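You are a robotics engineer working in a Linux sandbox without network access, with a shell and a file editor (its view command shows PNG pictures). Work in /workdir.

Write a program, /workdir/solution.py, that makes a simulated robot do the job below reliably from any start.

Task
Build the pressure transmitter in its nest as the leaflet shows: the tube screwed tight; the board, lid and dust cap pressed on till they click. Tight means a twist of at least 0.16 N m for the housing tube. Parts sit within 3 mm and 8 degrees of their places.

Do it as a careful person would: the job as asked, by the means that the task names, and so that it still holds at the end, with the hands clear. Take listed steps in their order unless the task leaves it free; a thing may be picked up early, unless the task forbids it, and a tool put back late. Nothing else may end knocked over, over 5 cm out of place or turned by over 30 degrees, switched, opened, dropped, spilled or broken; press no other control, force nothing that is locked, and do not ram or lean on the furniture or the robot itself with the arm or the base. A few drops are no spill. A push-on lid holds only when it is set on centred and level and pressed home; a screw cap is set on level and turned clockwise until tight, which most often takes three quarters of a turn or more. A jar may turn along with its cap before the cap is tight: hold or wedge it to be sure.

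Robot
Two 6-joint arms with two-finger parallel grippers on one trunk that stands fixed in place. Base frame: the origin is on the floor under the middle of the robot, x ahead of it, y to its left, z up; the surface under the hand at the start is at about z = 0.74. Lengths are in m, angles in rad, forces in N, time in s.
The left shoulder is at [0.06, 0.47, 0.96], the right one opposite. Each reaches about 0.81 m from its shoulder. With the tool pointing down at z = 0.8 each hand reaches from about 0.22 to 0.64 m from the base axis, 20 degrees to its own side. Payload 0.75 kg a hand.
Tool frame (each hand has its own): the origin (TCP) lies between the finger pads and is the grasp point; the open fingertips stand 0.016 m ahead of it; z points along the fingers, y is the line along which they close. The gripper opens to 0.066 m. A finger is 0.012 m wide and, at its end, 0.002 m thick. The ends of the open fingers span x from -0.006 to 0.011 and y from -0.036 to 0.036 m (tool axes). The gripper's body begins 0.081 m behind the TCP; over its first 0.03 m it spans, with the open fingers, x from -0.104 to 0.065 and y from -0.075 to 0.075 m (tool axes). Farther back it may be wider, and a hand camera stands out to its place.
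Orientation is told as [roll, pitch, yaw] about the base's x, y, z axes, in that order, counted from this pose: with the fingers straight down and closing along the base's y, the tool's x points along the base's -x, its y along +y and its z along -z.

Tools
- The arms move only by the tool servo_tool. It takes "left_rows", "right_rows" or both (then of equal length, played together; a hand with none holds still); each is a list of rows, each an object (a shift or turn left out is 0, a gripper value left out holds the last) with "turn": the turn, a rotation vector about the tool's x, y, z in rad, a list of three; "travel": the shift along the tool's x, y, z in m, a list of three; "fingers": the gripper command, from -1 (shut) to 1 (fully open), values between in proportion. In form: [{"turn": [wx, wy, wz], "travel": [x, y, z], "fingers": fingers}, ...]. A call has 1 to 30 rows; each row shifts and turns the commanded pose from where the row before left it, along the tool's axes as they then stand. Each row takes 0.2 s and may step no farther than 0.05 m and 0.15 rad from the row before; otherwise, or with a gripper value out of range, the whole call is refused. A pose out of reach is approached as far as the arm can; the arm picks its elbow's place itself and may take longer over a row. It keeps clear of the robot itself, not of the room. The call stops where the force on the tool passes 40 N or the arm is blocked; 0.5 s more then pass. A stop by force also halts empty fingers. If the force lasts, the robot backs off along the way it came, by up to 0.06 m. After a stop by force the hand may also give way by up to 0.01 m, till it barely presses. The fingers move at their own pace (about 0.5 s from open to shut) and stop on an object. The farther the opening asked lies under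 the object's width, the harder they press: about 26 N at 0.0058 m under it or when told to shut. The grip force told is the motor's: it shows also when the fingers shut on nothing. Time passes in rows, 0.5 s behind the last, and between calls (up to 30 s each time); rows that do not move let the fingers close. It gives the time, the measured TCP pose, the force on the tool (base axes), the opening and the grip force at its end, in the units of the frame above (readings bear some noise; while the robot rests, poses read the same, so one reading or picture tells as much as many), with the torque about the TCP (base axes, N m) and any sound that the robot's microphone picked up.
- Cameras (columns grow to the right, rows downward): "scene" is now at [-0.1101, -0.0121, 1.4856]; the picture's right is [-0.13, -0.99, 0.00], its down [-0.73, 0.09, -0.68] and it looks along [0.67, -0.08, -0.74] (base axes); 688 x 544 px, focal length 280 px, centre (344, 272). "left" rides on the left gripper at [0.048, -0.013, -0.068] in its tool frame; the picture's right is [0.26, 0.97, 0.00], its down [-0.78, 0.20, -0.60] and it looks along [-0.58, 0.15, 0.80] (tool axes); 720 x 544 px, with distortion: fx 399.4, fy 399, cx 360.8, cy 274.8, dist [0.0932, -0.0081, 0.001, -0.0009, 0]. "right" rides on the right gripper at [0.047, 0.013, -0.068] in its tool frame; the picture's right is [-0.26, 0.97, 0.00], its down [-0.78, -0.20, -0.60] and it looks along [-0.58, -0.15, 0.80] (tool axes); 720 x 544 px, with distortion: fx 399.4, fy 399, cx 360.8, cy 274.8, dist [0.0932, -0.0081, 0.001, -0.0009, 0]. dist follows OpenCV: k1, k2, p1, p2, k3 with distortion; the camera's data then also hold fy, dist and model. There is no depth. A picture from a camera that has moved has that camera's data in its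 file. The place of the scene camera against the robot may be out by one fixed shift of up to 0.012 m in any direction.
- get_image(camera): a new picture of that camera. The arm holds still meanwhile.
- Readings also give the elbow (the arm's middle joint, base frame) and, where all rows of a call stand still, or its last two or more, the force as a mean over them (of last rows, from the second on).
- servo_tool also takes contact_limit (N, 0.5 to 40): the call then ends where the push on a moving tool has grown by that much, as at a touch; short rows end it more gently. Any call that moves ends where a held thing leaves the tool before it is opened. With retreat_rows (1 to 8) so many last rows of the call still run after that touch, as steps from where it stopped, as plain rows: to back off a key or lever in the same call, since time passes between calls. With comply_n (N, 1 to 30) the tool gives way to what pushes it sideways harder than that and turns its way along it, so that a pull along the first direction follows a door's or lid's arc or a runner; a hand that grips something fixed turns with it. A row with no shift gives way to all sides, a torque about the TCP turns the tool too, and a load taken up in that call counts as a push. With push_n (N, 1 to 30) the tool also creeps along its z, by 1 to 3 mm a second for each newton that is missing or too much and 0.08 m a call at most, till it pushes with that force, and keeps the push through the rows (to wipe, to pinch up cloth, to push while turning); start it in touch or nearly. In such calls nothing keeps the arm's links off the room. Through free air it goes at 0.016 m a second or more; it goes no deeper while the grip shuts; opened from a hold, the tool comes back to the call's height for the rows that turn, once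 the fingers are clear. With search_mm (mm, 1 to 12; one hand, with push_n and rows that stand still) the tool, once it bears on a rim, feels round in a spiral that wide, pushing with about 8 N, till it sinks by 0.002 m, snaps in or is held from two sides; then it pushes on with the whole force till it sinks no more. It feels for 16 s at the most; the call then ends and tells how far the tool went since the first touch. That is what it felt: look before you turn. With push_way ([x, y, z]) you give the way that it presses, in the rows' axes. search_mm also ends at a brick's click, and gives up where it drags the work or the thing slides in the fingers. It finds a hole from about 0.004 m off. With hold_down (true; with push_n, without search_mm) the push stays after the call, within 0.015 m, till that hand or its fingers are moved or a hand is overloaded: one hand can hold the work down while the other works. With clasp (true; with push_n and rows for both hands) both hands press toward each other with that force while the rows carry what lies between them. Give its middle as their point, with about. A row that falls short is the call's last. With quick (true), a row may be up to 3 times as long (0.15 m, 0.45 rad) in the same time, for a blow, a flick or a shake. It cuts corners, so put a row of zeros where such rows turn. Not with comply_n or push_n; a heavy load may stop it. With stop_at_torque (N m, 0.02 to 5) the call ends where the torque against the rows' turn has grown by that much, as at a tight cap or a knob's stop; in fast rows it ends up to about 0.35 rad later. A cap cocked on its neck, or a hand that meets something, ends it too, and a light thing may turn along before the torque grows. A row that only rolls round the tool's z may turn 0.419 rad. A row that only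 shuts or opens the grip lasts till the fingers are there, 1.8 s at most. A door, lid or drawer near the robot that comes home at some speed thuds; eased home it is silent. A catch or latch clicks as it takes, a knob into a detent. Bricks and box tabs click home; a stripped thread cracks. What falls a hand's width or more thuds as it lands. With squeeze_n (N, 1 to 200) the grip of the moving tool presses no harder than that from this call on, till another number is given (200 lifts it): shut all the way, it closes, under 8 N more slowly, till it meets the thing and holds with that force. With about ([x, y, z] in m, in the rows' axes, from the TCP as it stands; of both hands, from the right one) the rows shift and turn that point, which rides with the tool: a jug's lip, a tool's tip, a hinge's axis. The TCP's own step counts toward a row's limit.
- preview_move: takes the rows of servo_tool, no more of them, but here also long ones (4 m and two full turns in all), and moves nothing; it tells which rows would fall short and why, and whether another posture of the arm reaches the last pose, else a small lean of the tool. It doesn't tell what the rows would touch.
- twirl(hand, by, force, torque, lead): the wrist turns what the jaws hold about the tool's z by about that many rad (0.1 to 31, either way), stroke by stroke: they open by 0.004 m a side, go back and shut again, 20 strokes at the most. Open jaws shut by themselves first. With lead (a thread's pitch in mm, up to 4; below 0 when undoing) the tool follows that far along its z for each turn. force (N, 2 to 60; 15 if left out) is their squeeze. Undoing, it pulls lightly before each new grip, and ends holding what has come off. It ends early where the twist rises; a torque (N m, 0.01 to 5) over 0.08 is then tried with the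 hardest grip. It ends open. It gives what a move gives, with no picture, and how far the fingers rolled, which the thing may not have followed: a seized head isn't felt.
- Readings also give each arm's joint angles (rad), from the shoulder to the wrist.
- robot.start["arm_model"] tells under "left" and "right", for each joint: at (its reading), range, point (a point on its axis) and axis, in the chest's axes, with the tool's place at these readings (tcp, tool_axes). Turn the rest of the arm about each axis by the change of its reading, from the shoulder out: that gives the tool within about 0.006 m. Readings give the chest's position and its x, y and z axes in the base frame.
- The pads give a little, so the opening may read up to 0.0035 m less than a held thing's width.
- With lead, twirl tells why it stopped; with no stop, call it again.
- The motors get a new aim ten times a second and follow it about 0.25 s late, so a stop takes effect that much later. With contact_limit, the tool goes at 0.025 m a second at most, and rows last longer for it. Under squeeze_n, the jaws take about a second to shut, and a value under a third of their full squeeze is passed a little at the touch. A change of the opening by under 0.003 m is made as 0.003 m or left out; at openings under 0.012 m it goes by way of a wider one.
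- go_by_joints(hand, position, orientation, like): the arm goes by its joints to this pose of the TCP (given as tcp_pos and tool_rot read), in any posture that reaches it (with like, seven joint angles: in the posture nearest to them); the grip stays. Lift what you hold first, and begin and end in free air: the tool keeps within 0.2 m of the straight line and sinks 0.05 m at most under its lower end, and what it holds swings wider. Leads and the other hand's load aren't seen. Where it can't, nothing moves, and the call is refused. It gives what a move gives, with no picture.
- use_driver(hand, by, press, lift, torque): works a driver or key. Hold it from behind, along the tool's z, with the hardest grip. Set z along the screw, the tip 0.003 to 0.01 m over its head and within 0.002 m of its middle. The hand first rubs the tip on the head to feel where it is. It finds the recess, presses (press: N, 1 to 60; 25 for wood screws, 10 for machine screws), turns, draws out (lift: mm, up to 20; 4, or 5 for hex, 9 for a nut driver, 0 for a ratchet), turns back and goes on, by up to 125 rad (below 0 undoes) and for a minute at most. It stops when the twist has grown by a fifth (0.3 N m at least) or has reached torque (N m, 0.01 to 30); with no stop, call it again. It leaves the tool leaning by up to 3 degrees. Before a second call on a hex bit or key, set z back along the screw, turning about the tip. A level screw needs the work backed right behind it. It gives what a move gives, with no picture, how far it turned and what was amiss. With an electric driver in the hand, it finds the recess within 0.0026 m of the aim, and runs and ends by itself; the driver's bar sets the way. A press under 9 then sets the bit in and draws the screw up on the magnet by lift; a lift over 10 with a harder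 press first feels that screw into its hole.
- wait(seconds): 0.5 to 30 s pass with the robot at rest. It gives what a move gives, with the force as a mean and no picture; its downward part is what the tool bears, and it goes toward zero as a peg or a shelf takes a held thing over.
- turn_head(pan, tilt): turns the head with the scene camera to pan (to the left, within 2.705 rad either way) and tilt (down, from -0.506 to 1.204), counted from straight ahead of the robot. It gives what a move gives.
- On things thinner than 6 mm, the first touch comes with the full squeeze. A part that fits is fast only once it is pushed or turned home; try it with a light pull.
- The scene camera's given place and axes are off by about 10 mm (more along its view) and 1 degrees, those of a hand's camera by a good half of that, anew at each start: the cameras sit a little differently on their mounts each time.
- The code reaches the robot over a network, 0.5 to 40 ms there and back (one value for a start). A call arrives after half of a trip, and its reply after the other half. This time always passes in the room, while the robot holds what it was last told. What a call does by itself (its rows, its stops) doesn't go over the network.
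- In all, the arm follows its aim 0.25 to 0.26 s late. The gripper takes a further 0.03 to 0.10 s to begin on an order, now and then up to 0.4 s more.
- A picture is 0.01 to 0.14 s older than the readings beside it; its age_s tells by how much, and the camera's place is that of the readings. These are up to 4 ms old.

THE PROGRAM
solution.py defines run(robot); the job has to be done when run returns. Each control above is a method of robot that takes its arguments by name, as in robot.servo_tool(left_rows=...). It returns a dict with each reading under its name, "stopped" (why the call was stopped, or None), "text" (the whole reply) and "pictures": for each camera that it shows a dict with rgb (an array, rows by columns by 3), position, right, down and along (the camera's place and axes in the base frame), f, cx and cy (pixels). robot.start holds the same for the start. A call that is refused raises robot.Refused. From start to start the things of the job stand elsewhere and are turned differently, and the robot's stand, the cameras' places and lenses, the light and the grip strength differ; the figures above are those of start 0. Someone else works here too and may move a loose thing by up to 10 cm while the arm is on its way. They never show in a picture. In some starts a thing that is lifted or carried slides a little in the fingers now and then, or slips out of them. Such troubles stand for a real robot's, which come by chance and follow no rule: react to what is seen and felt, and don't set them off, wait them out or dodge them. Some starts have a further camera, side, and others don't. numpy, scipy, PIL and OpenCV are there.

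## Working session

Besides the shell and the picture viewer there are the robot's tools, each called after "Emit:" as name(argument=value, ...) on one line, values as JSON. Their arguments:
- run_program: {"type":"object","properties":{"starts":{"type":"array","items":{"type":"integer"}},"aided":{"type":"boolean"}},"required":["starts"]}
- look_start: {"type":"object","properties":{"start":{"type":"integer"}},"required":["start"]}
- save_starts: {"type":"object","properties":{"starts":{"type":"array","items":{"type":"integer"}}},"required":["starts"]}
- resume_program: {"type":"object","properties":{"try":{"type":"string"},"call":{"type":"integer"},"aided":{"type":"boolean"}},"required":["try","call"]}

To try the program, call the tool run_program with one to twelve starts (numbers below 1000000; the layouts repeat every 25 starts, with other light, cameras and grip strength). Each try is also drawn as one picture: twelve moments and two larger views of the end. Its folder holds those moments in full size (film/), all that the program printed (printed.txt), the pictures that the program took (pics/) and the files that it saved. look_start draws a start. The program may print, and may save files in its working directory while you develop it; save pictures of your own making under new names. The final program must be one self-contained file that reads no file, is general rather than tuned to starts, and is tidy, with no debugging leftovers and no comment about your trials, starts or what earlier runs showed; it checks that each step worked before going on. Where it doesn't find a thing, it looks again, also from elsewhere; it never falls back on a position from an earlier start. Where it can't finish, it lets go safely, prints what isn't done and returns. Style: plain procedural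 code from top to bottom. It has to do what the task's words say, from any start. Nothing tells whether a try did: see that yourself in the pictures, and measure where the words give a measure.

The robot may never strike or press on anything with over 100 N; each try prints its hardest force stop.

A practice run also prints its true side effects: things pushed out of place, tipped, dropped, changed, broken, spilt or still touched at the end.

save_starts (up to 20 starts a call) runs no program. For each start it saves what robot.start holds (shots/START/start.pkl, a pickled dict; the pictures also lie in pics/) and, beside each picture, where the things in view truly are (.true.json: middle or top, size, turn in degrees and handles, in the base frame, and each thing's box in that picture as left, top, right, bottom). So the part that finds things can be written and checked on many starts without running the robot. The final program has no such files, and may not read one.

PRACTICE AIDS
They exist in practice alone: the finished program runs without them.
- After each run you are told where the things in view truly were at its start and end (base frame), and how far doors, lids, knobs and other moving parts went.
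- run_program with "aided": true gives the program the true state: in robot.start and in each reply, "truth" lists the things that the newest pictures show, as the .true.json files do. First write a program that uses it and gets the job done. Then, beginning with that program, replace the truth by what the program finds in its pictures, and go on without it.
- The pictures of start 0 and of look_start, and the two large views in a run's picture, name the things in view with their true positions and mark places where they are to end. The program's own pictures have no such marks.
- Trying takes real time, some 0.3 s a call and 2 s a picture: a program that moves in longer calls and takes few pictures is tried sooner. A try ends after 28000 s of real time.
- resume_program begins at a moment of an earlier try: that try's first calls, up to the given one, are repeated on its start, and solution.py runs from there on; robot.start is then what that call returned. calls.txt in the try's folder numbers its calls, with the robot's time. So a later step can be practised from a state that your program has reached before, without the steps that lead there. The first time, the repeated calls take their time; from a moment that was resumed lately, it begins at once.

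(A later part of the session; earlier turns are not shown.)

```bash
cd /workdir && ls && wc -l src/*.py && cat src/10_head.py src/20_shapes.py src/30_arm.py
```

```text
__pycache__
build.py
bundle.pkl
bundle.py
core.py
crop.py
dev.py
dims.py
errm.py
fing.py
fing2.py
fing3.py
harness.py
jm.py
kin.py
mont.py
nests.json
nests.py
ov.py
pics
plot.py
runs
shapes.py
shots
solution.py
src
start0
stiff.py
t1.py
t2.py
tab.py
tru.py
v
vis.py
   83 src/10_head.py
   71 src/20_shapes.py
  211 src/30_arm.py
  101 src/35_room.py
  198 src/40_vision.py
  131 src/45_colour.py
  120 src/50_calib.py
  102 src/60_find.py
   98 src/70_plan.py
  162 src/80_handle.py
   29 src/90_run.py
 1306 total
"""Builds the pressure transmitter in its nest.

The arms are first calibrated on the nest, which is screwed to the bench. Each part is then found, gripped,
measured in the fingers by both hand cameras, set on the stack and checked there. Poses are 4x4 matrices in the
base frame, in metres; shapes are given in millimetres.
"""
import itertools
from types import SimpleNamespace

import cv2
import numpy as np
from scipy.optimize import least_squares
from scipy.spatial import ConvexHull
from scipy.spatial.transform import Rotation

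MM = 0.001
DEG = np.pi / 180
BENCH = 0.74
HANDS = ("left", "right")
OTHER = {"left": "right", "right": "left"}
SIDE = {"left": 1, "right": -1}
UP = np.array([0.0, 0.0, 1.0])

state = SimpleNamespace()


class Stuck(Exception):
    """The job cannot go on."""


# ---------------------------------------------------------------- poses

def turn(vector):
    return cv2.Rodrigues(np.array(vector, float))[0]


def frame(axes=np.eye(3), place=(0, 0, 0)):
    pose = np.eye(4)
    pose[:3, :3], pose[:3, 3] = axes, place
    return pose


def inverse(pose):
    return frame(pose[:3, :3].T, -pose[:3, :3].T @ pose[:3, 3])


def apply(pose, points):
    return np.asarray(points) @ pose[:3, :3].T + pose[:3, 3]


def shift(x=0.0, y=0.0, z=0.0):
    return frame(place=(x, y, z))


def spin(angle):
    return frame(turn([0, 0, angle]))


def nudge(change):
    """The pose of a shift and a rotation vector."""
    return frame(turn(change[3:6]), change[:3])


def change_of(pose):
    return np.r_[pose[:3, 3], Rotation.from_matrix(pose[:3, :3]).as_rotvec()]


def blend(start, end, share):
    rotation = change_of(inverse(start) @ end)[3:]
    return frame(start[:3, :3] @ turn(rotation * share), start[:3, 3] + share * (end[:3, 3] - start[:3, 3]))


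def yaw_of(pose):
    return np.arctan2(pose[1, 0], pose[0, 0])


def wrap(angle, period=2 * np.pi):
    return (angle + period / 2) % period - period / 2


def lean_of(pose):
    return np.arccos(np.clip(pose[2, 2], -1, 1))


# ---------------------------------------------------------------- shapes

def lathe(profile, sides=36, at=(0, 0), phase=0.0):
    """The corners of a round solid, from (diameter, height) pairs."""
    a = phase + np.arange(sides) * 2 * np.pi / sides
    return np.vstack([np.c_[at[0] + d / 2 * np.cos(a), at[1] + d / 2 * np.sin(a), np.full(sides, z)]
                      for d, z in profile])


def disc(diameter, low, high, sides=36, at=(0, 0)):
    return lathe([(diameter, low), (diameter, high)], sides, at)


def hexagon(*profile):
    """A six-sided solid, from (width across flats, height) pairs."""
    return lathe([(flats / np.cos(30 * DEG), z) for flats, z in profile], 6, phase=30 * DEG)


def block(xs, ys, zs):
    return np.array(list(itertools.product(xs, ys, zs)), float)


def shape(*solids, crease=56):
    """A union of convex solids: their face planes, and each edge with the two faces that meet in it.

    Edges show in a picture on the outline, and where the faces meet at more than the crease angle.
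    """
    ends, faces, planes = [], [], []
    for corners in solids:
        hull = ConvexHull(corners * MM)
        equations = hull.equations
        planes.append(equations[np.unique(equations.round(6), axis=0, return_index=True)[1]])
        for i, j in np.ndindex(hull.neighbors.shape):
            k = hull.neighbors[i, j]
            if k > i and equations[i, :3] @ equations[k, :3] < 0.9999:
                ends.append(hull.points[np.delete(hull.simplices[i], j)])
                faces.append(equations[[i, k]])
    faces = np.array(faces)
    corners = np.vstack(solids) * MM
    middle = (corners.min(0) + corners.max(0)) / 2
    return SimpleNamespace(solids=[s * MM for s in solids], corners=corners, planes=planes, ends=np.array(ends),
                           faces=faces, sharp=(faces[:, 0, :3] * faces[:, 1, :3]).sum(1) < np.cos(crease * DEG),
                           middle=middle, radius=np.linalg.norm(corners - middle, axis=1).max())


SHAPES = {
    "nest": shape(block((-54.9, 54.9), (-42, 42), (0, 8.2)), hexagon((59.1, 8.2), (59.1, 35.2)),
                  hexagon((41.7, 35.2), (41.7, 35.23)),
                  *[disc(9.6, 8.2, 11.5, 16, (x, y)) for x in (-45, 45) for y in (-32, 32)]),
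    "holder": shape(block((-65, 65), (-30, 30), (0, 21.6)), disc(22.4, 21.6, 21.63, 24, (-36, 0)),
                    disc(15.9, 21.6, 30, 20, (10, 0)), disc(11, 30, 34.5, 20, (10, 0)),
                    block((30, 60), (-6, 6), (21.6, 30.4))),
    "port": shape(disc(20.8, 0, 18), hexagon((39.4, 18), (41.4, 19), (41.4, 32.9), (39.4, 33.9)),
                  lathe([(34, 33.9), (34, 42.9), (32, 43.9)]), lathe([(12.2, 43.9), (12.2, 50.4), (9.2, 51.9)], 24),
                  disc(2.6, 51.9, 51.93, 12), crease=40),
    "gasket": shape(lathe([(17.6 + 4.4 * np.cos(a), 2.2 + 2.2 * np.sin(a)) for a in np.arange(-3, 4) * 30 * DEG])),
    "cell": shape(lathe([(25.9, 0), (25.9, 13), (24.7, 13.6)]), disc(16.8, 13.6, 13.63), disc(8, 13.63, 13.66, 24)),
    "carrier": shape(disc(31.9, 0, 10.9), *[block((9.5 * s, 14.7 * s), (-3.95, 3.95), (10.9, 24.8)) for s in (-1, 1)]),
    "board": shape(block((-12, 12), (-0.8, 0.8), (0, 37.6))),
    "tube": shape(disc(41.4, 0, 11.8), disc(40, 11.8, 80), disc(34, 80, 80.03), disc(35, -0.03, 0)),
    "lid": shape(disc(32, 0, 6.9), lathe([(40, 6.9), (40, 15.5), (38.6, 16.2)]),
                 lathe([(12.1, 16.2), (12.1, 27.5), (10.1, 28.5)], 24)),
    "cap": shape(disc(18, 0, 2.5), lathe([(17.2, 2.5), (17.2, 14.7), (15.2, 15.7)])),
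    "finger": shape(np.array([[-1.5, 0, 17], [8.5, 0, 17.8], [-1.5, 2, 17], [8.5, 2, 17.5], [-26, 7, -50],
                              [36, 7, -50], [-26, 30, -50], [36, 32, -50], [14.3, 17.3, -15]])),
}

# The three straight edges that the hand's camera sees of a fingertip, in the tool frame with the fingers shut.
TIP_EDGES = MM * np.array([[(0.5, -0.09, 17.25), (6.5, 0.03, 17.48)], [(-3.31, 0.24, 13.8), (-13.69, 3.13, -15)],
                           [(8.29, 3.11, 14.55), (12.94, 13.05, -8.4)]])

# ---------------------------------------------------------------- arms
# Joints: waist, shoulder, elbow, forearm roll, wrist pitch, wrist roll, counted alike for both arms.

SHOULDER = {hand: np.array([0.06, 0.47 * SIDE[hand], 0.96]) for hand in HANDS}
UPPER_ARM, FOREARM, HAND_LENGTH = np.array([0.05955, 0, 0.3]), 0.3, 0.2
DOWN = np.diag([-1.0, 1.0, -1.0])
FLANGE = turn([0, -np.pi / 2, 0]) @ DOWN
LOWEST = np.array([-1.8, -1.0, 0.47, -2.6, 0.22, -2.9])
HIGHEST = np.array([1.8, 1.19, 2.9, 2.6, 2.1, 2.9])
STIFFNESS = np.array([250.0, 280.0, 230.0, 25.0, 45.0, 10.0])
OPEN = 0.066


def chain(hand, joints):
    """The tool's pose, the joints' axes and a point on each."""
    axes, points = [], []
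    rotation, place = np.eye(3), SHOULDER[hand]
    links = (np.zeros(3), UPPER_ARM, [FOREARM, 0, 0], np.zeros(3), np.zeros(3), [HAND_LENGTH, 0, 0])
    for axis, angle, link in zip((2, 1, 1, 0, 1, 0), joints - [0, 0, np.pi / 2, 0, 0, 0], links):
        axes.append(rotation[:, axis])
        points.append(place)
        rotation = rotation @ turn(np.eye(3)[axis] * angle)
        place = place + rotation @ link
    return frame(rotation @ FLANGE, place), np.array(axes), np.array(points)


def jacobian(hand, joints, point):
    _, axes, points = chain(hand, joints)
    return np.vstack([np.cross(axes, point - points).T, axes.T])


def solve_joints(hand, poses):
    """The joint angles for one tool pose or many; out of reach the elbow reads 0."""
    wrist = poses[..., :3, 3] - HAND_LENGTH * poses[..., :3, 2] - SHOULDER[hand]
    waist = np.arctan2(wrist[..., 1], wrist[..., 0])
    span, upper = np.linalg.norm(wrist, axis=-1), np.linalg.norm(UPPER_ARM)
    bend = np.arccos(np.clip((span ** 2 - upper ** 2 - FOREARM ** 2) / (2 * upper * FOREARM), -1, 1))
    crook = np.arctan2(UPPER_ARM[0], UPPER_ARM[2])
    shoulder = np.arccos(wrist[..., 2] / span) - crook - np.arctan2(FOREARM * np.sin(bend),
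                                                                    upper + FOREARM * np.cos(bend))
    elbow = bend + crook
    angles = np.stack([waist, shoulder + elbow - np.pi / 2], -1)
    m = np.swapaxes(Rotation.from_euler("ZY", angles).as_matrix(), -1, -2) @ poses[..., :3, :3] @ FLANGE.T
    return np.stack([waist, shoulder, np.where(bend > 0, elbow, 0), np.arctan2(m[..., 1, 0], -m[..., 2, 0]),
                     np.arccos(np.clip(m[..., 0, 0], -1, 1)), np.arctan2(m[..., 0, 1], m[..., 0, 2])], -1)


def levers(hand, joints):
    """How far the hand's weight hangs out from each joint."""
    tool = chain(hand, joints)[0]
    return -jacobian(hand, joints, apply(tool, [0, 0, -0.12]))[2]


def true_joints(hand, joints, errors=None):
    """The links' angles at these motor readings: each is off by a constant and sags with its lever."""
    errors = state.errors[hand] if errors is None else errors
    return joints + errors[:6] + errors[6:12] * (levers(hand, joints) - [0, 0.4, 0.25, 0, 0, 0])


def motor_joints(hand, tool):
    joints = solve_joints(hand, tool)
    motors = joints - state.errors[hand][:6]
    return motors - (true_joints(hand, motors) - joints)


def read_pose(reply, hand):
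    return frame(Rotation.from_euler("xyz", reply[hand + "_tool_rot"]).as_matrix() @ DOWN, reply[hand + "_tcp_pos"])


def read_joints(hand):
    return solve_joints(hand, read_pose(state.reply, hand))


def tool_pose(hand):
    return chain(hand, true_joints(hand, read_joints(hand)))[0]


def opening(hand):
    return state.reply[hand + "_opening"]


def reachable(hand, poses):
    joints = solve_joints(hand, poses) - state.errors[hand][:6]
    return ((joints > LOWEST) & (joints < HIGHEST)).all(-1)


def bearing(hand, point):
    return np.arctan2(point[1] - SHOULDER[hand][1], point[0] - SHOULDER[hand][0])


def slanted(heading, slant, place=(0, 0, 0)):
    """A tool pose whose fingers lean from straight down toward a heading, the camera behind them."""
    return frame(turn([0, 0, heading]) @ turn([0, -slant, 0]) @ DOWN, place)


def play(hand, aims, step=0.03, fingers=None, **options):
    """Sends the motors through these joint aims. The commanded pose is kept track of."""
    rows, joints = [], state.aim[hand]
    pose = chain(hand, joints)[0]
    for aim in aims:
        count = 1
        while True:
            poses = [chain(hand, joints + (aim - joints) * (i + 1) / count)[0] for i in range(count)]
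            moves = np.array([change_of(inverse(a) @ b) for a, b in zip([pose] + poses, poses)])
            excess = max(np.linalg.norm(moves[:, :3], axis=1).max() / step,
                         np.linalg.norm(moves[:, 3:], axis=1).max() / min(0.14, 6 * step))
            if excess <= 1:
                break
            count = int(np.ceil(count * excess))
        rows += [{"travel": move[:3].tolist(), "turn": move[3:].tolist()} for move in moves]
        joints, pose = aim, poses[-1]
    if fingers is not None:
        rows[0]["fingers"] = float(np.clip(2 * fingers / OPEN - 1, -1, 1))
    state.aim[hand] = joints
    for first in range(0, len(rows), 30):
        state.reply = state.robot.servo_tool(**{hand + "_rows": rows[first:first + 30]}, **options)
        state.clicks += "click" in state.reply["text"]
        if state.reply["stopped"]:
            print(f"the {hand} arm {state.reply['stopped']}")
            state.aim[hand] = read_joints(hand)
            return False
    return True


def lags(hand, joints):
    """How far each joint trails its aim while it slides backward (row 0) and forward (row 1)."""
    lever = levers(hand, joints)
    return MM * np.array([[2.5, 70 * lever[1], 17, 3.5, 6, 4], [-2.5, 11 * lever[1], -1, -3.5, -6, -4]]) \
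        + state.lag_change[hand]


def follow(hand, goals, step=0.03, learn=True, **options):
    """Takes the motors through these joint goals, each aim led by the friction of the way that its joint goes."""
    now = read_joints(hand)
    lead = now - state.aim[hand]
    aims, way = [], np.zeros(6)
    for goal in goals:
        moves = np.abs(goal - now) > 1e-5
        way = np.where(moves, np.sign(goal - now), way)
        lag = lags(hand, goal)
        lead = np.where(moves, np.where(way > 0, lag[1], lag[0]), lead)
        aims.append(goal - lead)
        now = goal
    done = play(hand, aims, step, **options)
    if done and learn:
        miss = np.clip(read_joints(hand) - now, -4 * MM, 4 * MM)
        state.lag_change[hand] += 0.6 * np.array([miss * (way < 0), miss * (way > 0)])
        state.lag_change[hand] = np.clip(state.lag_change[hand], -12 * MM, 12 * MM)
    return done


def glide(hand, goal, step=0.03, **options):
    """Moves the tool along a straight line."""
    start = tool_pose(hand)
    move = change_of(inverse(start) @ goal)
    count = int(max(np.linalg.norm(move[:3]) / step, np.linalg.norm(move[3:]) / min(0.14, 6 * step)) * 1.15) + 1
    return follow(hand, [motor_joints(hand, blend(start, goal, (i + 1) / count)) for i in range(count)], step,
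                  **options)


def miss_of(hand, goal, point):
    """The shift of a point of the tool, and the turn, that are left to a goal pose."""
    tool = tool_pose(hand)
    return np.r_[apply(goal, point) - apply(tool, point), change_of(goal @ inverse(tool))[3:]]


def inch(hand, goal, point, **options):
    """One small step. Heavy joints that would hardly move are left stuck, and the wrist makes up for them."""
    joints = read_joints(hand)
    weights = 1 / (MM * np.array([0.15, 0.15, 0.4, 6, 6, 6]))
    rates = weights[:, None] * jacobian(hand, true_joints(hand, joints), apply(tool_pose(hand), point))
    miss = weights * miss_of(hand, goal, point)
    free = np.ones(6, bool)
    for least in ([1.2, 1.0, 2.5, 0, 0, 0], [0, 0, 0, 0.7, 0.5, 3], np.zeros(6)):
        move = np.zeros(6)
        move[free] = np.linalg.lstsq(rates[:, free], miss, rcond=None)[0]
        free &= np.abs(move) >= MM * np.array(least)
    return follow(hand, [joints + move], **options)


def settle(hand, goal, point=(0, 0, 0.016), within=0.35 * MM, tries=6):
    """Brings a point of the tool to rest on its goal."""
    for _ in range(tries):
        miss = miss_of(hand, goal, point)
        if np.linalg.norm(miss[:3] * [1, 1, 0.5]) < within and np.linalg.norm(miss[3:]) < 0.7 * DEG:
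            break
        if not inch(hand, goal, point):
            return False
    return True


def set_fingers(hand, width, squeeze=200):
    return play(hand, [state.aim[hand]], fingers=width, squeeze_n=squeeze)


def swing(hand, goal):
    """Goes by the joints through free air. This also fixes the commanded pose anew."""
    joints = motor_joints(hand, goal)
    joints = joints - lags(hand, joints).mean(0)
    pose = chain(hand, joints)[0]
    mirror = np.array([-SIDE[hand], 1, 1, -SIDE[hand], 1, -SIDE[hand]])
    try:
        state.reply = state.robot.go_by_joints(
            hand=hand, position=pose[:3, 3].tolist(), like=np.insert(joints * mirror, 2, 0).tolist(),
            orientation=Rotation.from_matrix(pose[:3, :3] @ DOWN).as_euler("xyz").tolist())
    except state.robot.Refused:
        return follow(hand, [joints])
    state.aim[hand] = read_joints(hand) if state.reply["stopped"] else joints
    return not state.reply["stopped"]
```

```bash
cd /workdir && cat src/35_room.py src/40_vision.py
```

```text
# ---------------------------------------------------------------- keeping clear
# The room is a map of heights over the bench.

CELL, MAP_CORNER, MAP_SIZE = 2 * MM, np.array([0.0, -0.8]), (500, 800)
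CLUTTER = 0.065


def along_edges(solid, gap):
    return np.vstack([np.linspace(a, b, int(np.linalg.norm(b - a) / gap) + 2) for a, b in solid.ends])


FINGER_POINTS = along_edges(SHAPES["finger"], 9 * MM)
BODY_POINTS = along_edges(shape(block((-30, 36), (-75, 75), (-110, -81)), block((-105, -55), (-22, 22), (-135, -88)),
                                block((36, 66), (-26, 26), (-95, -64)), block((-35, 35), (-35, 35), (-230, -110))),
                          25 * MM)


def disc_of(radius, cell=CELL):
    return cv2.getStructuringElement(cv2.MORPH_ELLIPSE, (2 * int(round(radius / cell)) + 1,) * 2)


def finger_poses(tool, width):
    return [tool @ frame(np.diag([1.0, side, 1.0]), (0, side * width / 2, 0)) for side in (-1, 1)]


def finger_points(*widths):
    return np.vstack([apply(pose, FINGER_POINTS) for width in widths for pose in finger_poses(np.eye(4), width)])


def hand_points(width):
    return np.vstack([finger_points(width), BODY_POINTS])


def raise_map(heights, corners):
    patch = cv2.convexHull(np.rint((corners[:, :2] - MAP_CORNER) / CELL).astype(np.int32)[:, ::-1].copy())
    inside = cv2.fillConvexPoly(np.zeros(MAP_SIZE, np.uint8), patch, 1) > 0
    heights[inside] = np.maximum(heights[inside], corners[:, 2].max() - BENCH)


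def height_map(skip=(), beside=None, floor=0.0):
    """The heights of the furniture, of the things but those skipped, and of the arm that another moves beside."""
    heights = np.maximum(state.furniture, floor)
    for name, pose in state.things.items():
        for solid in SHAPES[name].solids if name not in skip else ():
            raise_map(heights, apply(pose, solid))
    if beside:
        tool = tool_pose(beside)
        arm = [end + block((-1, 1), (-1, 1), (0, 10)) * 0.05 for end in (SHOULDER[beside], apply(tool, [0, 0, -0.2]))]
        raise_map(heights, np.vstack(arm))
        raise_map(heights, apply(tool, hand_points(OPEN)))
    return heights


def headroom(heights, poses, points, margin):
    """How far these points of the tool stay above what lies within a margin beside them, for each pose."""
    heights = cv2.dilate(heights, disc_of(margin))
    places = points @ np.swapaxes(poses[..., :3, :3], -1, -2) + poses[..., None, :3, 3]
    cells = np.clip(np.rint((places[..., :2] - MAP_CORNER) / CELL).astype(int), 0, np.array(MAP_SIZE) - 1)
    return (places[..., 2] - BENCH - heights[cells[..., 0], cells[..., 1]]).min(-1)


def moving_points(hand):
    points = hand_points(opening(hand))
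    if hand in state.held:
        name, in_tool = state.held[hand]
        points = np.vstack([points, apply(in_tool, SHAPES[name].corners)])
    return points


def raised(hand, pose, lift):
    """A pose that is lifted, and drawn in a little so that it stays in reach."""
    out = bearing(hand, pose[:3, 3])
    return shift(-0.3 * lift * np.cos(out), -0.3 * lift * np.sin(out), lift) @ pose


def travel(hand, goal, floor=CLUTTER):
    """Goes to a pose over everything in the way. The way is lifted at both ends as far as is needed."""
    heights, points = height_map(beside=OTHER[hand], floor=floor), moving_points(hand)
    start, best = tool_pose(hand), None
    for lifts in sorted(itertools.product((0, 0.015, 0.03, 0.05, 0.08, 0.12, 0.17), repeat=2), key=sum):
        ends = [motor_joints(hand, raised(hand, pose, lift)) for pose, lift in zip((start, goal), lifts)]
        way = np.array([chain(hand, true_joints(hand, joints))[0] for joints in np.linspace(*ends, 16)])
        room = headroom(heights, way, points, 12 * MM).min()
        if (np.array(ends)[:, 2] > LOWEST[2] - 0.15).all() and (best is None or room > best[0] + MM):
            best = room, ends
        if room > 8 * MM:
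            break
    if best is None or best[0] < 0:
        return False
    return follow(hand, best[1] + [motor_joints(hand, goal)], learn=False)


def parking(hand):
    return slanted(-0.15 * SIDE[hand], 0, (0.3, 0.45 * SIDE[hand], 1.0))


def park(*hands):
    for hand in hands:
        if np.linalg.norm(tool_pose(hand)[:3, 3] - parking(hand)[:3, 3]) > 0.03:
            travel(hand, parking(hand))

# ---------------------------------------------------------------- fitting shapes to pictures

def project(view, points):
    """The pixels of points that are given in the camera's frame."""
    depth = np.maximum(points[..., 2], MM)
    x, y = np.clip(points[..., 0] / depth, -2, 2), np.clip(points[..., 1] / depth, -2, 2)
    k1, k2, p1, p2, _ = view.dist
    r = x * x + y * y
    scale = 1 + k1 * r + k2 * r * r
    return np.stack([x * scale + 2 * p1 * x * y + p2 * (r + 2 * x * x),
                     y * scale + p1 * (r + 2 * y * y) + 2 * p2 * x * y], -1) * view.focal + view.centre


def pixels_of(view, points):
    return project(view, apply(inverse(view.pose), points))


def in_picture(view, pixels):
    return ((pixels > 5) & (pixels < np.array(view.rgb.shape[1::-1]) - 6)).all(1)


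def on_plane(view, pixels, height):
    """Where the rays through these pixels meet a level plane."""
    flat = ((np.array(pixels, float) - view.centre) / view.focal).reshape(-1, 1, 2)
    flat = cv2.undistortPoints(flat, np.eye(3), view.dist)[:, 0]
    rays = np.c_[flat, np.ones(len(flat))] @ view.pose[:3, :3].T
    return view.pose[:3, 3] + rays * ((height - view.pose[2, 3]) / np.minimum(rays[:, 2:], -0.02))


def view_of(picture):
    left, _, right = np.linalg.svd(np.c_[picture["right"], picture["down"], picture["along"]])
    image = cv2.GaussianBlur(picture["rgb"].astype(np.float32), (0, 0), 0.7)
    soft = cv2.GaussianBlur(image, (0, 0), 1.0)
    return SimpleNamespace(rgb=picture["rgb"], image=image, pose=frame(left @ right, picture["position"]),
                           slopes=(cv2.Sobel(soft, -1, 1, 0) / 8, cv2.Sobel(soft, -1, 0, 1) / 8),
                           focal=np.array([picture["f"], picture.get("fy", picture["f"])]),
                           centre=np.array([picture["cx"], picture["cy"]]),
                           dist=np.array(picture.get("dist", np.zeros(5)), float), fingers=[])


def camera_pose(hand, joints, errors=None):
    errors = state.errors[hand] if errors is None else errors
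    return chain(hand, true_joints(hand, joints, errors))[0] @ state.mount[hand] @ nudge(errors[12:])


def look(hand):
    """A picture of a hand's camera, with its calibrated pose and the fingers that may be in its way."""
    view = view_of(state.robot.get_image(camera=hand)["pictures"][hand])
    view.hand, view.width = hand, opening(hand)
    view.joints = solve_joints(hand, view.pose @ inverse(state.mount[hand]))
    view.tool = chain(hand, true_joints(hand, view.joints))[0]
    view.pose = camera_pose(hand, view.joints)
    view.fingers = finger_poses(view.tool, view.width) + finger_poses(tool_pose(OTHER[hand]), opening(OTHER[hand]))
    return view


def hidden(name, pose, eye, points, margin=0.0):
    """Which points a shape hides from an eye."""
    solid, back = SHAPES[name], inverse(pose)
    eye, rays = apply(back, eye), apply(back, points) - apply(back, eye)
    length = np.linalg.norm(rays, axis=1)
    covered = np.zeros(len(points), bool)
    near = np.linalg.norm(np.cross(rays, solid.middle - eye), axis=1) < (solid.radius + margin) * length
    for planes in solid.planes if near.any() else ():
        rate = rays[near] @ planes[:, :3].T
        crossing = -(planes[:, :3] @ eye + planes[:, 3] - margin + 2e-5) / np.where(np.abs(rate) < 1e-12, 1e-12, rate)
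        enter, leave = np.where(rate < 0, crossing, -9).max(1), np.where(rate >= 0, crossing, 9).min(1)
        covered[near] |= (enter < leave) & (leave > 0) & (enter < 1 - 0.2 * MM / length[near])
    return covered


def outline(view, name, pose, others=(), gap=3.0):
    """Points along the edges of a shape that a camera can see, and the edges' directions."""
    solid, eye = SHAPES[name], view.pose[:3, 3]
    facing = solid.faces[..., :3] @ apply(inverse(pose), eye) + solid.faces[..., 3] > 0
    ends = apply(pose, solid.ends[(facing[:, 0] != facing[:, 1]) | (solid.sharp & facing.any(1))])
    seen = apply(inverse(view.pose), ends)
    length = np.linalg.norm(np.diff(project(view, seen), axis=1)[:, 0], axis=1) * (seen[..., 2].min(1) > 0.015)
    total = np.cumsum(length)
    along = np.arange(gap / 2, length.sum() - 1e-6, gap)
    edge = np.searchsorted(total, along)
    ways = ends[edge, 1] - ends[edge, 0]
    points = ends[edge, 1] - ways * ((total[edge] - along) / length[edge])[:, None]
    keep = in_picture(view, pixels_of(view, points))
    screens = [(name, pose, 0)] + [(n, p, 0) for n, p in others] + [("finger", p, 0.5 * MM) for p in view.fingers]
    for screen, place, margin in screens:
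        keep[keep] = ~hidden(screen, place, eye, points[keep], margin)
    return points[keep], ways[keep] / np.linalg.norm(ways[keep], axis=1)[:, None]


def edge_pixels(view, points, ways):
    """The pixels of edge points and the directions across the edges."""
    pixels = pixels_of(view, points)
    along = pixels_of(view, points + 0.1 * MM * ways) - pixels
    along /= np.linalg.norm(along, axis=1)[:, None] + 1e-12
    return pixels, np.c_[-along[:, 1], along[:, 0]]


def snap(view, pixels, across, reach):
    """How far from each pixel the best edge of the picture lies, and how clear it is (0 to 1)."""
    steps = np.arange(-reach - 1, reach + 1.01, 0.5)
    colours = 0
    for aside in (-1.3, 0, 1.3):
        grid = (pixels + aside * across[:, ::-1] * [1, -1])[:, None] + across[:, None] * steps[:, None]
        colours = colours + cv2.remap(view.image, grid.astype(np.float32), None, cv2.INTER_CUBIC,
                                      borderMode=cv2.BORDER_REPLICATE) / 3
    slope = np.linalg.norm(colours[:, 2:] - colours[:, :-2], axis=2)
    before, here, after = slope[:, :-2], slope[:, 1:-1], slope[:, 2:]
    merit = np.sqrt(here) * np.exp(-0.8 * (steps[2:-2] / reach) ** 2) * ((here >= before) & (here > after))
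    best = np.arange(len(pixels)), merit.argmax(1)
    a, b, c = before[best], here[best], after[best]
    clear = np.clip((b - 3) / 6, 0, 1) * (merit[best] > 0)
    return np.where(clear > 0, steps[2:-2][best[1]] + 0.25 * (a - c) / np.minimum(a - 2 * b + c, -1e-6), 0), clear


def best_shift(view, pixels, across, reach, step=2):
    """The shift in the picture that lays these edges best on its own, and how well (0 to 1)."""
    if len(pixels) < 10:
        return np.zeros(2), 0.0
    steps = np.arange(-(reach // step), reach // step + 1) * step
    shifts = np.stack(np.meshgrid(steps, steps), -1).reshape(-1, 1, 2)
    at = np.clip(np.rint(pixels).astype(int) + shifts, 0, np.array(view.rgb.shape[1::-1]) - 1)
    gx, gy = (slope[at[..., 1], at[..., 0]] for slope in view.slopes)
    right = np.linalg.norm(gx * across[:, :1] + gy * across[:, 1:], axis=2)
    wrong = np.linalg.norm(gx * across[:, 1:] - gy * across[:, :1], axis=2)
    scores = (np.maximum(right - 1.5 * wrong, 0) / (right + 4)).mean(1)
    return shifts[scores.argmax(), 0], scores.max()


def aligned(view, name, pose, turns=(-6, -3, 0, 3, 6), reach=12, others=()):
    """Turns and shifts a resting thing till its edges lie best on those of the picture. Returns (score, pose)."""
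    middle, found = apply(pose, SHAPES[name].middle), []
    for angle in turns:
        turned = shift(*middle) @ spin(angle * DEG) @ shift(*-middle) @ pose
        pixel_shift, score = best_shift(view, *edge_pixels(view, *outline(view, name, turned, others, 5)), reach)
        found.append((score, shift(*(on_plane(view, [pixels_of(view, middle) + pixel_shift], middle[2])[0] - middle))
                      @ turned))
    return max(found, key=lambda pair: pair[0])


def unknown(name, pose, spread, axes=None):
    """A pose to be fitted. The spread (3 mm, 3 degrees) tells how far it may be off along and about the axes."""
    if axes is None:
        axes = frame(place=apply(pose, SHAPES[name].middle))
    return SimpleNamespace(name=name, start=pose, pose=pose, axes=axes, change=np.zeros(6),
                           spread=np.array(spread, float) * np.repeat([MM, DEG], 3))


def edge_rates(view, points, across, axes):
    """How fast edge points cross their edges in the picture as they move along and about the axes."""
    here = pixels_of(view, points)
    rate = np.stack([((pixels_of(view, points + 1e-6 * e) - here) * across).sum(1) * 1e6 for e in np.eye(3)], 1)
    return np.c_[rate @ axes[:3, :3], np.cross(points - axes[:3, 3], rate) @ axes[:3, :3]]


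def fit(views, bodies, reaches=(8, 5, 3, 2, 2), screens=(), camera_spread=(0.5, 0.15)):
    """Fits bodies and cameras together to the edges in the pictures.

    Each body gets its pose, the count of its edge points in view, the share of them that was found (support) and
    the covariance of its change. Returns the cameras with theirs.
    """
    cameras = [unknown(None, v.pose, np.repeat(camera_spread, 3), v.pose) for v in views]
    views = [SimpleNamespace(**vars(v)) for v in views]
    every = cameras + bodies
    slots = [slice(6 * i, 6 * i + 6) for i in range(len(every))]
    for reach in reaches:
        prior = np.concatenate([u.spread for u in every]) ** -2
        normal, pull = np.diag(prior), -prior * np.concatenate([u.change for u in every])
        for body in bodies:
            body.count, body.support = 0, 0.0
        for (view, camera, own), (body, slot) in itertools.product(zip(views, cameras, slots),
                                                                   zip(bodies, slots[len(views):])):
            view.pose = camera.pose
            others = [(b.name, b.pose) for b in bodies if b is not body] + list(screens)
            points, ways = outline(view, body.name, body.pose, others)
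            if len(points) == 0:
                continue
            pixels, across = edge_pixels(view, points, ways)
            offset, clear = snap(view, pixels, across, reach)
            rates = np.zeros((len(points), len(prior)))
            rates[:, own] = -edge_rates(view, points, across, camera.axes)
            rates[:, slot] = edge_rates(view, points, across, body.axes)
            weight = clear / (1 + (offset / (0.2 * reach + 0.1)) ** 2) / 2
            normal += rates.T @ (rates * weight[:, None])
            pull += rates.T @ (weight * offset)
            body.count += len(points)
            body.support += np.sum((clear > 0.1) & (np.abs(offset) < 1.0))
        covariance = np.linalg.inv(normal)
        step = covariance @ pull
        for u, slot in zip(every, slots):
            u.change = u.change + step[slot]
            u.pose = u.axes @ nudge(u.change) @ inverse(u.axes) @ u.start
            u.covariance = covariance[slot, slot]
    for body in bodies:
        body.support /= max(body.count, 1)
    return cameras
```

```bash
cd /workdir && cat src/45_colour.py src/50_calib.py
```

```text
# ---------------------------------------------------------------- spotting things by their colour

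COLOUR = {"nest": "blue or steel", "holder": "white or green", "tube": "steel", "port": "steel", "lid": "black",
          "cell": "white", "carrier": "orange", "cap": "red", "gasket": "green", "board": "green"}
# The turn about its axis after which a thing looks the same (0 for a round one), in degrees.
PERIOD = {"nest": 180, "holder": 360, "port": 60, "carrier": 180, "board": 180}
# The leans at which a thing can rest on the bench, in degrees, the likeliest first.
RESTS = {"nest": [0], "holder": [0], "port": [0, 90], "gasket": [0], "cell": [0], "carrier": [0], "board": [90],
         "tube": [90, 0, 180], "lid": [0], "cap": [0]}


def colour_masks(view):
    """Where each colour is seen. Colours are judged against the green mat, which takes the light's tint out."""
    image = view.image + 4
    greenish = (image[..., 1] > 1.15 * image[..., 0]) & (image[..., 1] > 1.05 * image[..., 2]) & (image[..., 1] > 50)
    logs = np.log(image / (np.median(image[greenish], 0) if greenish.any() else 128))
    red, blue, light = logs[..., 0] - logs[..., 1], logs[..., 2] - logs[..., 1], logs.mean(2)
    grey = (red > 0.16) & (red < 0.7) & (blue < 0.4)
    masks = {"mat": (np.abs(red) < 0.16) & (np.abs(blue) < 0.16) & (light > -0.9) & (light < 0.4),
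             "steel": grey * np.where(light > -1.1, 1, 0.5), "black": (light < -0.9) & (red < 0.8) & (red > -0.1),
             "white": grey * np.clip((light + 0.3) / 0.5, 0, 1), "blue": (blue > 0.4) & (red < 0.2),
             "orange": (red > 0.7) & (blue < -0.3 * red), "red": (red > 0.8) & (blue >= -0.3 * red),
             "green": (red < 0.1) & (blue < -0.14) & (light < -0.2)}
    return {name: mask.astype(np.float32) for name, mask in masks.items()}


def resting(name, lean, yaw, place):
    """The pose of a thing that lies on the bench with its middle over a place."""
    pose = spin(yaw) @ frame(turn([lean * DEG, 0, 0] if name == "board" else [0, lean * DEG, 0]))
    lowest = apply(pose, SHAPES[name].corners)[:, 2].min()
    return shift(*(place[:2] - apply(pose, SHAPES[name].middle)[:2]), BENCH - lowest) @ pose


def middle_of(name, pose=None):
    return apply(state.things[name] if pose is None else pose, SHAPES[name].middle)


def shadow(view, name, pose, corner, cell, size, height):
    """What a thing covers of a level plane, as the camera sees it."""
    eye, mask = view.pose[:3, 3], np.zeros(size, np.uint8)
    for solid in SHAPES[name].solids:
        rays = apply(pose, solid) - eye
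        cells = (eye[:2] + rays[:, :2] * (height - eye[2]) / np.minimum(rays[:, 2:], -5 * MM) - corner) / cell
        cv2.fillConvexPoly(mask, cv2.convexHull(np.rint(cells[:, ::-1] * 8).astype(np.int32)), 1, shift=3)
    return mask


def from_above(view, images, corner, cell, size, height):
    """Lays pictures out on a level plane."""
    grid = np.moveaxis(np.indices(size), 0, -1) * cell + corner
    pixels = pixels_of(view, np.dstack([grid, np.full(size, height)])).astype(np.float32)
    return [cv2.remap(image, pixels, None, cv2.INTER_LINEAR) for image in images]


def spot(view, name, centre, reach, cell, leans, peaks=1):
    """Scores each way that a thing can rest at each place around a centre, by its colour and the mat around it.

    Returns (score, pose) pairs, the best first.
    """
    if not hasattr(view, "masks"):
        view.masks = colour_masks(view)
    height, rim = BENCH + 0.012, 1.8 * SHAPES[name].radius + 10 * MM
    size, corner = tuple((2 * (np.array(reach) + rim) / cell).astype(int)), centre[:2] - reach - rim
    own = np.max([view.masks[colour] for colour in COLOUR[name].split(" or ")], 0)
    own, mat, seen = from_above(view, [own, view.masks["mat"], getattr(view, "bench", np.ones_like(own))],
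                                corner, cell, size, height)
    for other, pose in [item for item in state.things.items() if item[0] != name] + [("finger", p) for p in view.fingers]:
        seen *= 1 - cv2.dilate(shadow(view, other, pose, corner, cell, size, height), disc_of(2 * cell, cell))
    found, side = [], int(2 * rim / cell)
    for lean in leans:
        period = PERIOD.get(name, 0) if lean % 180 == 0 else 360
        for yaw in np.arange(0, period or 1, 15) * DEG:
            pose = resting(name, lean, yaw, centre)
            inside = shadow(view, name, pose, centre[:2] - rim, cell, (side, side), height)
            around = cv2.dilate(inside, disc_of(5 * MM + 2 * cell, cell)) - cv2.dilate(inside, disc_of(cell, cell))
            within, beside = (lambda image, t=t: cv2.matchTemplate(image, t / np.float32(t.sum()), cv2.TM_CCORR)
                              for t in (inside, around))
            scores = (within(own * seen) / np.maximum(within(seen), 0.7)
                      - 0.5 * beside((own + 1 - mat) * seen) / np.maximum(beside(seen), 0.7))
            for _ in range(peaks):
                peak = np.unravel_index(scores.argmax(), scores.shape)
                found.append((scores[peak], shift(*(np.array(peak) * cell - reach)) @ pose))
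                cv2.circle(scores, (int(peak[1]), int(peak[0])), int(0.03 / cell), -9, -1)
    return sorted(found, key=lambda pair: -pair[0])


def survey():
    """A picture of the scene camera. Its bench mask leaves out the robot and what stands around the mat."""
    view = view_of(state.robot.get_image(camera="scene")["pictures"]["scene"])
    view.pose = shift(*state.scene_shift) @ view.pose
    view.masks = colour_masks(view)
    scale = view.focal[0] / 0.95
    other = cv2.medianBlur((view.masks["mat"] == 0).astype(np.uint8), 5)
    labels = cv2.connectedComponents(cv2.morphologyEx(other, cv2.MORPH_OPEN, disc_of(0.04 * scale, 1)))[1]
    large = np.bincount(labels.ravel()) > (0.25 * scale) ** 2
    view.bench = 1 - cv2.dilate(((labels > 0) & large[labels]).astype(np.float32), disc_of(0.006 * scale, 1))
    return view


def map_furniture(view):
    """All that hides the far part of the mat counts as standing there; from its foot it rises like the leaflet."""
    free = from_above(view, [view.bench], MAP_CORNER, CELL, MAP_SIZE, BENCH)[0] > 0.5
    free[:int(0.55 / CELL)] = True
    depth = cv2.distanceTransform((~free).astype(np.uint8), cv2.DIST_L2, 5) * CELL
    state.furniture = np.where(free, 0, np.minimum(0.08 + 2.7 * depth, 0.28)).astype(np.float32)


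def spot_in_scene(view, name, leans):
    return spot(view, name, np.array([0.47, 0, 0]), np.array([0.29, 0.62]), 3 * MM, leans, 3)


def aimed(hand, point, distance, slant, swivel, roll):
    """The tool pose from which a hand's camera has a point in its middle, this far beyond the fingers."""
    tool = slanted(bearing(hand, point) + swivel * DEG, slant * DEG) @ spin(roll * DEG)
    tool[:3, 3] = point - tool[:3, :3] @ apply(state.mount[hand], [0, 0, 0.084 + distance])
    return tool


def go_to_see(hand, point, distance, slant, swivel=0, roll=0, floor=0.0, sees=None):
    """Goes to the safe viewpoint that is nearest to the wished one (and that passes a test, if one is given)."""
    changes = sorted(itertools.product((0, 0.025, 0.05, 0.09, 0.14), (0, -10, 10, -20, 20, 30),
                                       (0, -15, 15, -30, 30, -50, 50)),
                     key=lambda c: c[0] / 0.025 + abs(c[1]) / 9 + abs(c[2]) / 16)
    poses = np.array([aimed(hand, point, distance + d, slant + s, swivel + w, roll) for d, s, w in changes])
    heights = height_map(beside=OTHER[hand], floor=floor)
    safe = reachable(hand, poses) & (headroom(heights, poses, moving_points(hand), 15 * MM) > 12 * MM)
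    for pose in itertools.islice(filter(sees or (lambda _: True), poses[safe]), 3):
        if travel(hand, pose):
            return True
    return False

# ---------------------------------------------------------------- calibration
# The errors of an arm: 6 joint offsets, 6 sags per metre of lever, and 6 for the camera's seat on the gripper.

ERROR_SPREAD = np.array([0.02, 0.03, 0.03, 0.05, 0.05, 0.08, 1e-6, 0.015, 0.015, 0.01, 0.02, 1e-6,
                         0.005, 0.005, 0.007, 0.012, 0.012, 0.012])
FIXED = [1e-3] * 6


def whitener(covariance, floor):
    """The matrix that turns a miss into standard deviations; the floor (mm, degrees) adds to the covariance."""
    return np.linalg.inv(np.linalg.cholesky(covariance + np.diag(np.repeat([floor[0] * MM, floor[1] * DEG], 3) ** 2)))


def seat_camera(hand, views):
    """Finds the camera's seat on the gripper from the fingertips in its pictures."""
    share = np.linspace(0, 1, 14)[:, None, None]
    edge = (TIP_EDGES[:, 0] + share * (TIP_EDGES[:, 1] - TIP_EDGES[:, 0])).reshape(-1, 3)
    way = np.tile(TIP_EDGES[:, 1] - TIP_EDGES[:, 0], (len(share), 1))
    way /= np.linalg.norm(way, axis=1)[:, None]
    views = [SimpleNamespace(**vars(v)) for v in views]
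    for view in views:
        tips = finger_poses(np.eye(4), view.width)
        view.points = np.vstack([apply(tip, edge) for tip in tips])
        view.ways = np.vstack([way @ tip[:3, :3].T for tip in tips])
    view, guesses = views[0], []
    for depth, roll in itertools.product(np.arange(-16, 17, 4) * MM, (-DEG, 0, DEG)):
        view.pose = state.mount[hand] @ nudge([0, 0, depth, 0, 0, roll])
        pixel_shift, score = best_shift(view, *edge_pixels(view, view.points, view.ways), 69, 3)
        guesses.append((score, np.r_[-pixel_shift / view.focal * (0.088 - depth), depth, 0, 0, roll]))
    change = max(guesses, key=lambda guess: guess[0])[1]
    prior = np.diag(ERROR_SPREAD[12:] ** -2)
    for reach in (10, 8, 6, 4, 3, 2, 2):
        normal, pull, found = prior.copy(), -prior @ change, []
        for view in views:
            view.pose = state.mount[hand] @ nudge(change)
            keep = in_picture(view, pixels_of(view, view.points))
            pixels, across = edge_pixels(view, view.points[keep], view.ways[keep])
            offset, clear = snap(view, pixels, across, reach)
            rates = -edge_rates(view, view.points[keep], across, view.pose)
            weight = clear / (1 + (offset / (0.2 * reach + 0.1)) ** 2)
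            normal += rates.T @ (rates * weight[:, None])
            pull += rates.T @ (weight * offset)
            found.append(np.mean((clear > 0.1) & (np.abs(offset) < 1)))
        change = change + np.linalg.solve(normal, pull)
    if np.mean(found) < 0.85:
        return False
    state.seat[hand] = change, whitener(np.linalg.inv(normal), (0.2, 0.05))
    state.errors[hand][12:] = change
    return True


def recalibrate():
    """Solves for the errors of both arms and the nest's pose from all sightings of the nest."""
    def nest_of(values):
        return shift(*values[36:39]) @ spin(values[39])

    def misses(values):
        errors = dict(zip(HANDS, values[:36].reshape(2, 18)))
        out = [errors[hand] / ERROR_SPREAD for hand in HANDS] + [[(values[38] - BENCH) / MM]]
        out += [white @ (errors[hand][12:] - change) for hand, (change, white) in state.seat.items()]
        for view in state.sightings:
            camera = camera_pose(view.hand, view.joints, errors[view.hand])
            out.append(view.white @ change_of(inverse(nest_of(values) @ view.seen_from) @ camera))
        return np.concatenate(out)

    nest = state.things["nest"]
    start = np.r_[state.errors["left"], state.errors["right"], nest[:3, 3], yaw_of(nest)]
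    values = least_squares(misses, start, x_scale=np.r_[ERROR_SPREAD, ERROR_SPREAD, [0.01] * 4], loss="soft_l1",
                           f_scale=3, max_nfev=8).x
    state.errors = dict(zip(HANDS, values[:36].reshape(2, 18)))
    state.things["nest"] = nest_of(values)


def place_camera(view, reaches):
    """Notes in a view from where it saw the nest. Tells whether the nest's edges were found."""
    nest = unknown("nest", state.things["nest"], FIXED)
    camera = fit([view], [nest], reaches, camera_spread=(15, 5))[0]
    view.seen_from, view.white = inverse(nest.pose) @ camera.pose, whitener(camera.covariance, (0.2, 0.04))
    return nest.support > 0.45 and nest.count > 150


def sight_nest(view):
    """Finds the nest in a picture and adds that to the calibration."""
    nest = state.things["nest"]
    score, seen = spot(view, "nest", nest[:3, 3], np.array([0.07, 0.07]), 2 * MM, [0])[0]
    seen = seen @ spin(np.pi * (abs(wrap(yaw_of(seen) - yaw_of(nest))) > np.pi / 2))
    view.pose, view.fingers = nest @ inverse(aligned(view, "nest", seen)[1]) @ view.pose, []
    if score < 0.4 or not place_camera(view, (12, 12, 10, 8, 8, 5, 4, 3, 2, 2)):
        return False
    state.sightings.append(view)
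    recalibrate()
    return True


def calibrate(hand):
    """Looks at the fingertips, then at the nest from several sides."""
    views = []
    for width in (0.03, OPEN):
        set_fingers(hand, width)
        views.append(look(hand))
    seated = seat_camera(hand, views)
    count = 0
    for wish in ((0.2, 0, 0, 0), (0.13, 25, 0, 0), (0.11, 5, 40, 0), (0.09, -10, 0, 0), (0.11, 5, -40, 0),
                 (0.11, 25, -25, 50), (0.11, 25, 25, -50), (0.16, 10, 20, 0), (0.16, 10, -20, 0)):
        if count < 7 and go_to_see(hand, apply(state.things["nest"], [0, 0, 0.02]), *wish, floor=CLUTTER):
            views.append(look(hand))
            count += sight_nest(views[-1])
    park(hand)
    if count < 4 or not (seated or seat_camera(hand, views[::-1])):
        raise Stuck(f"the {hand} arm could not be calibrated on the nest")


def refine_calibration():
    """Reads all pictures of the nest again, starting from where the calibration puts their cameras."""
    for reach in (4, 3, 2, 2):
        for view in state.sightings:
            view.pose = camera_pose(view.hand, view.joints)
            place_camera(view, (reach, reach))
        recalibrate()
```

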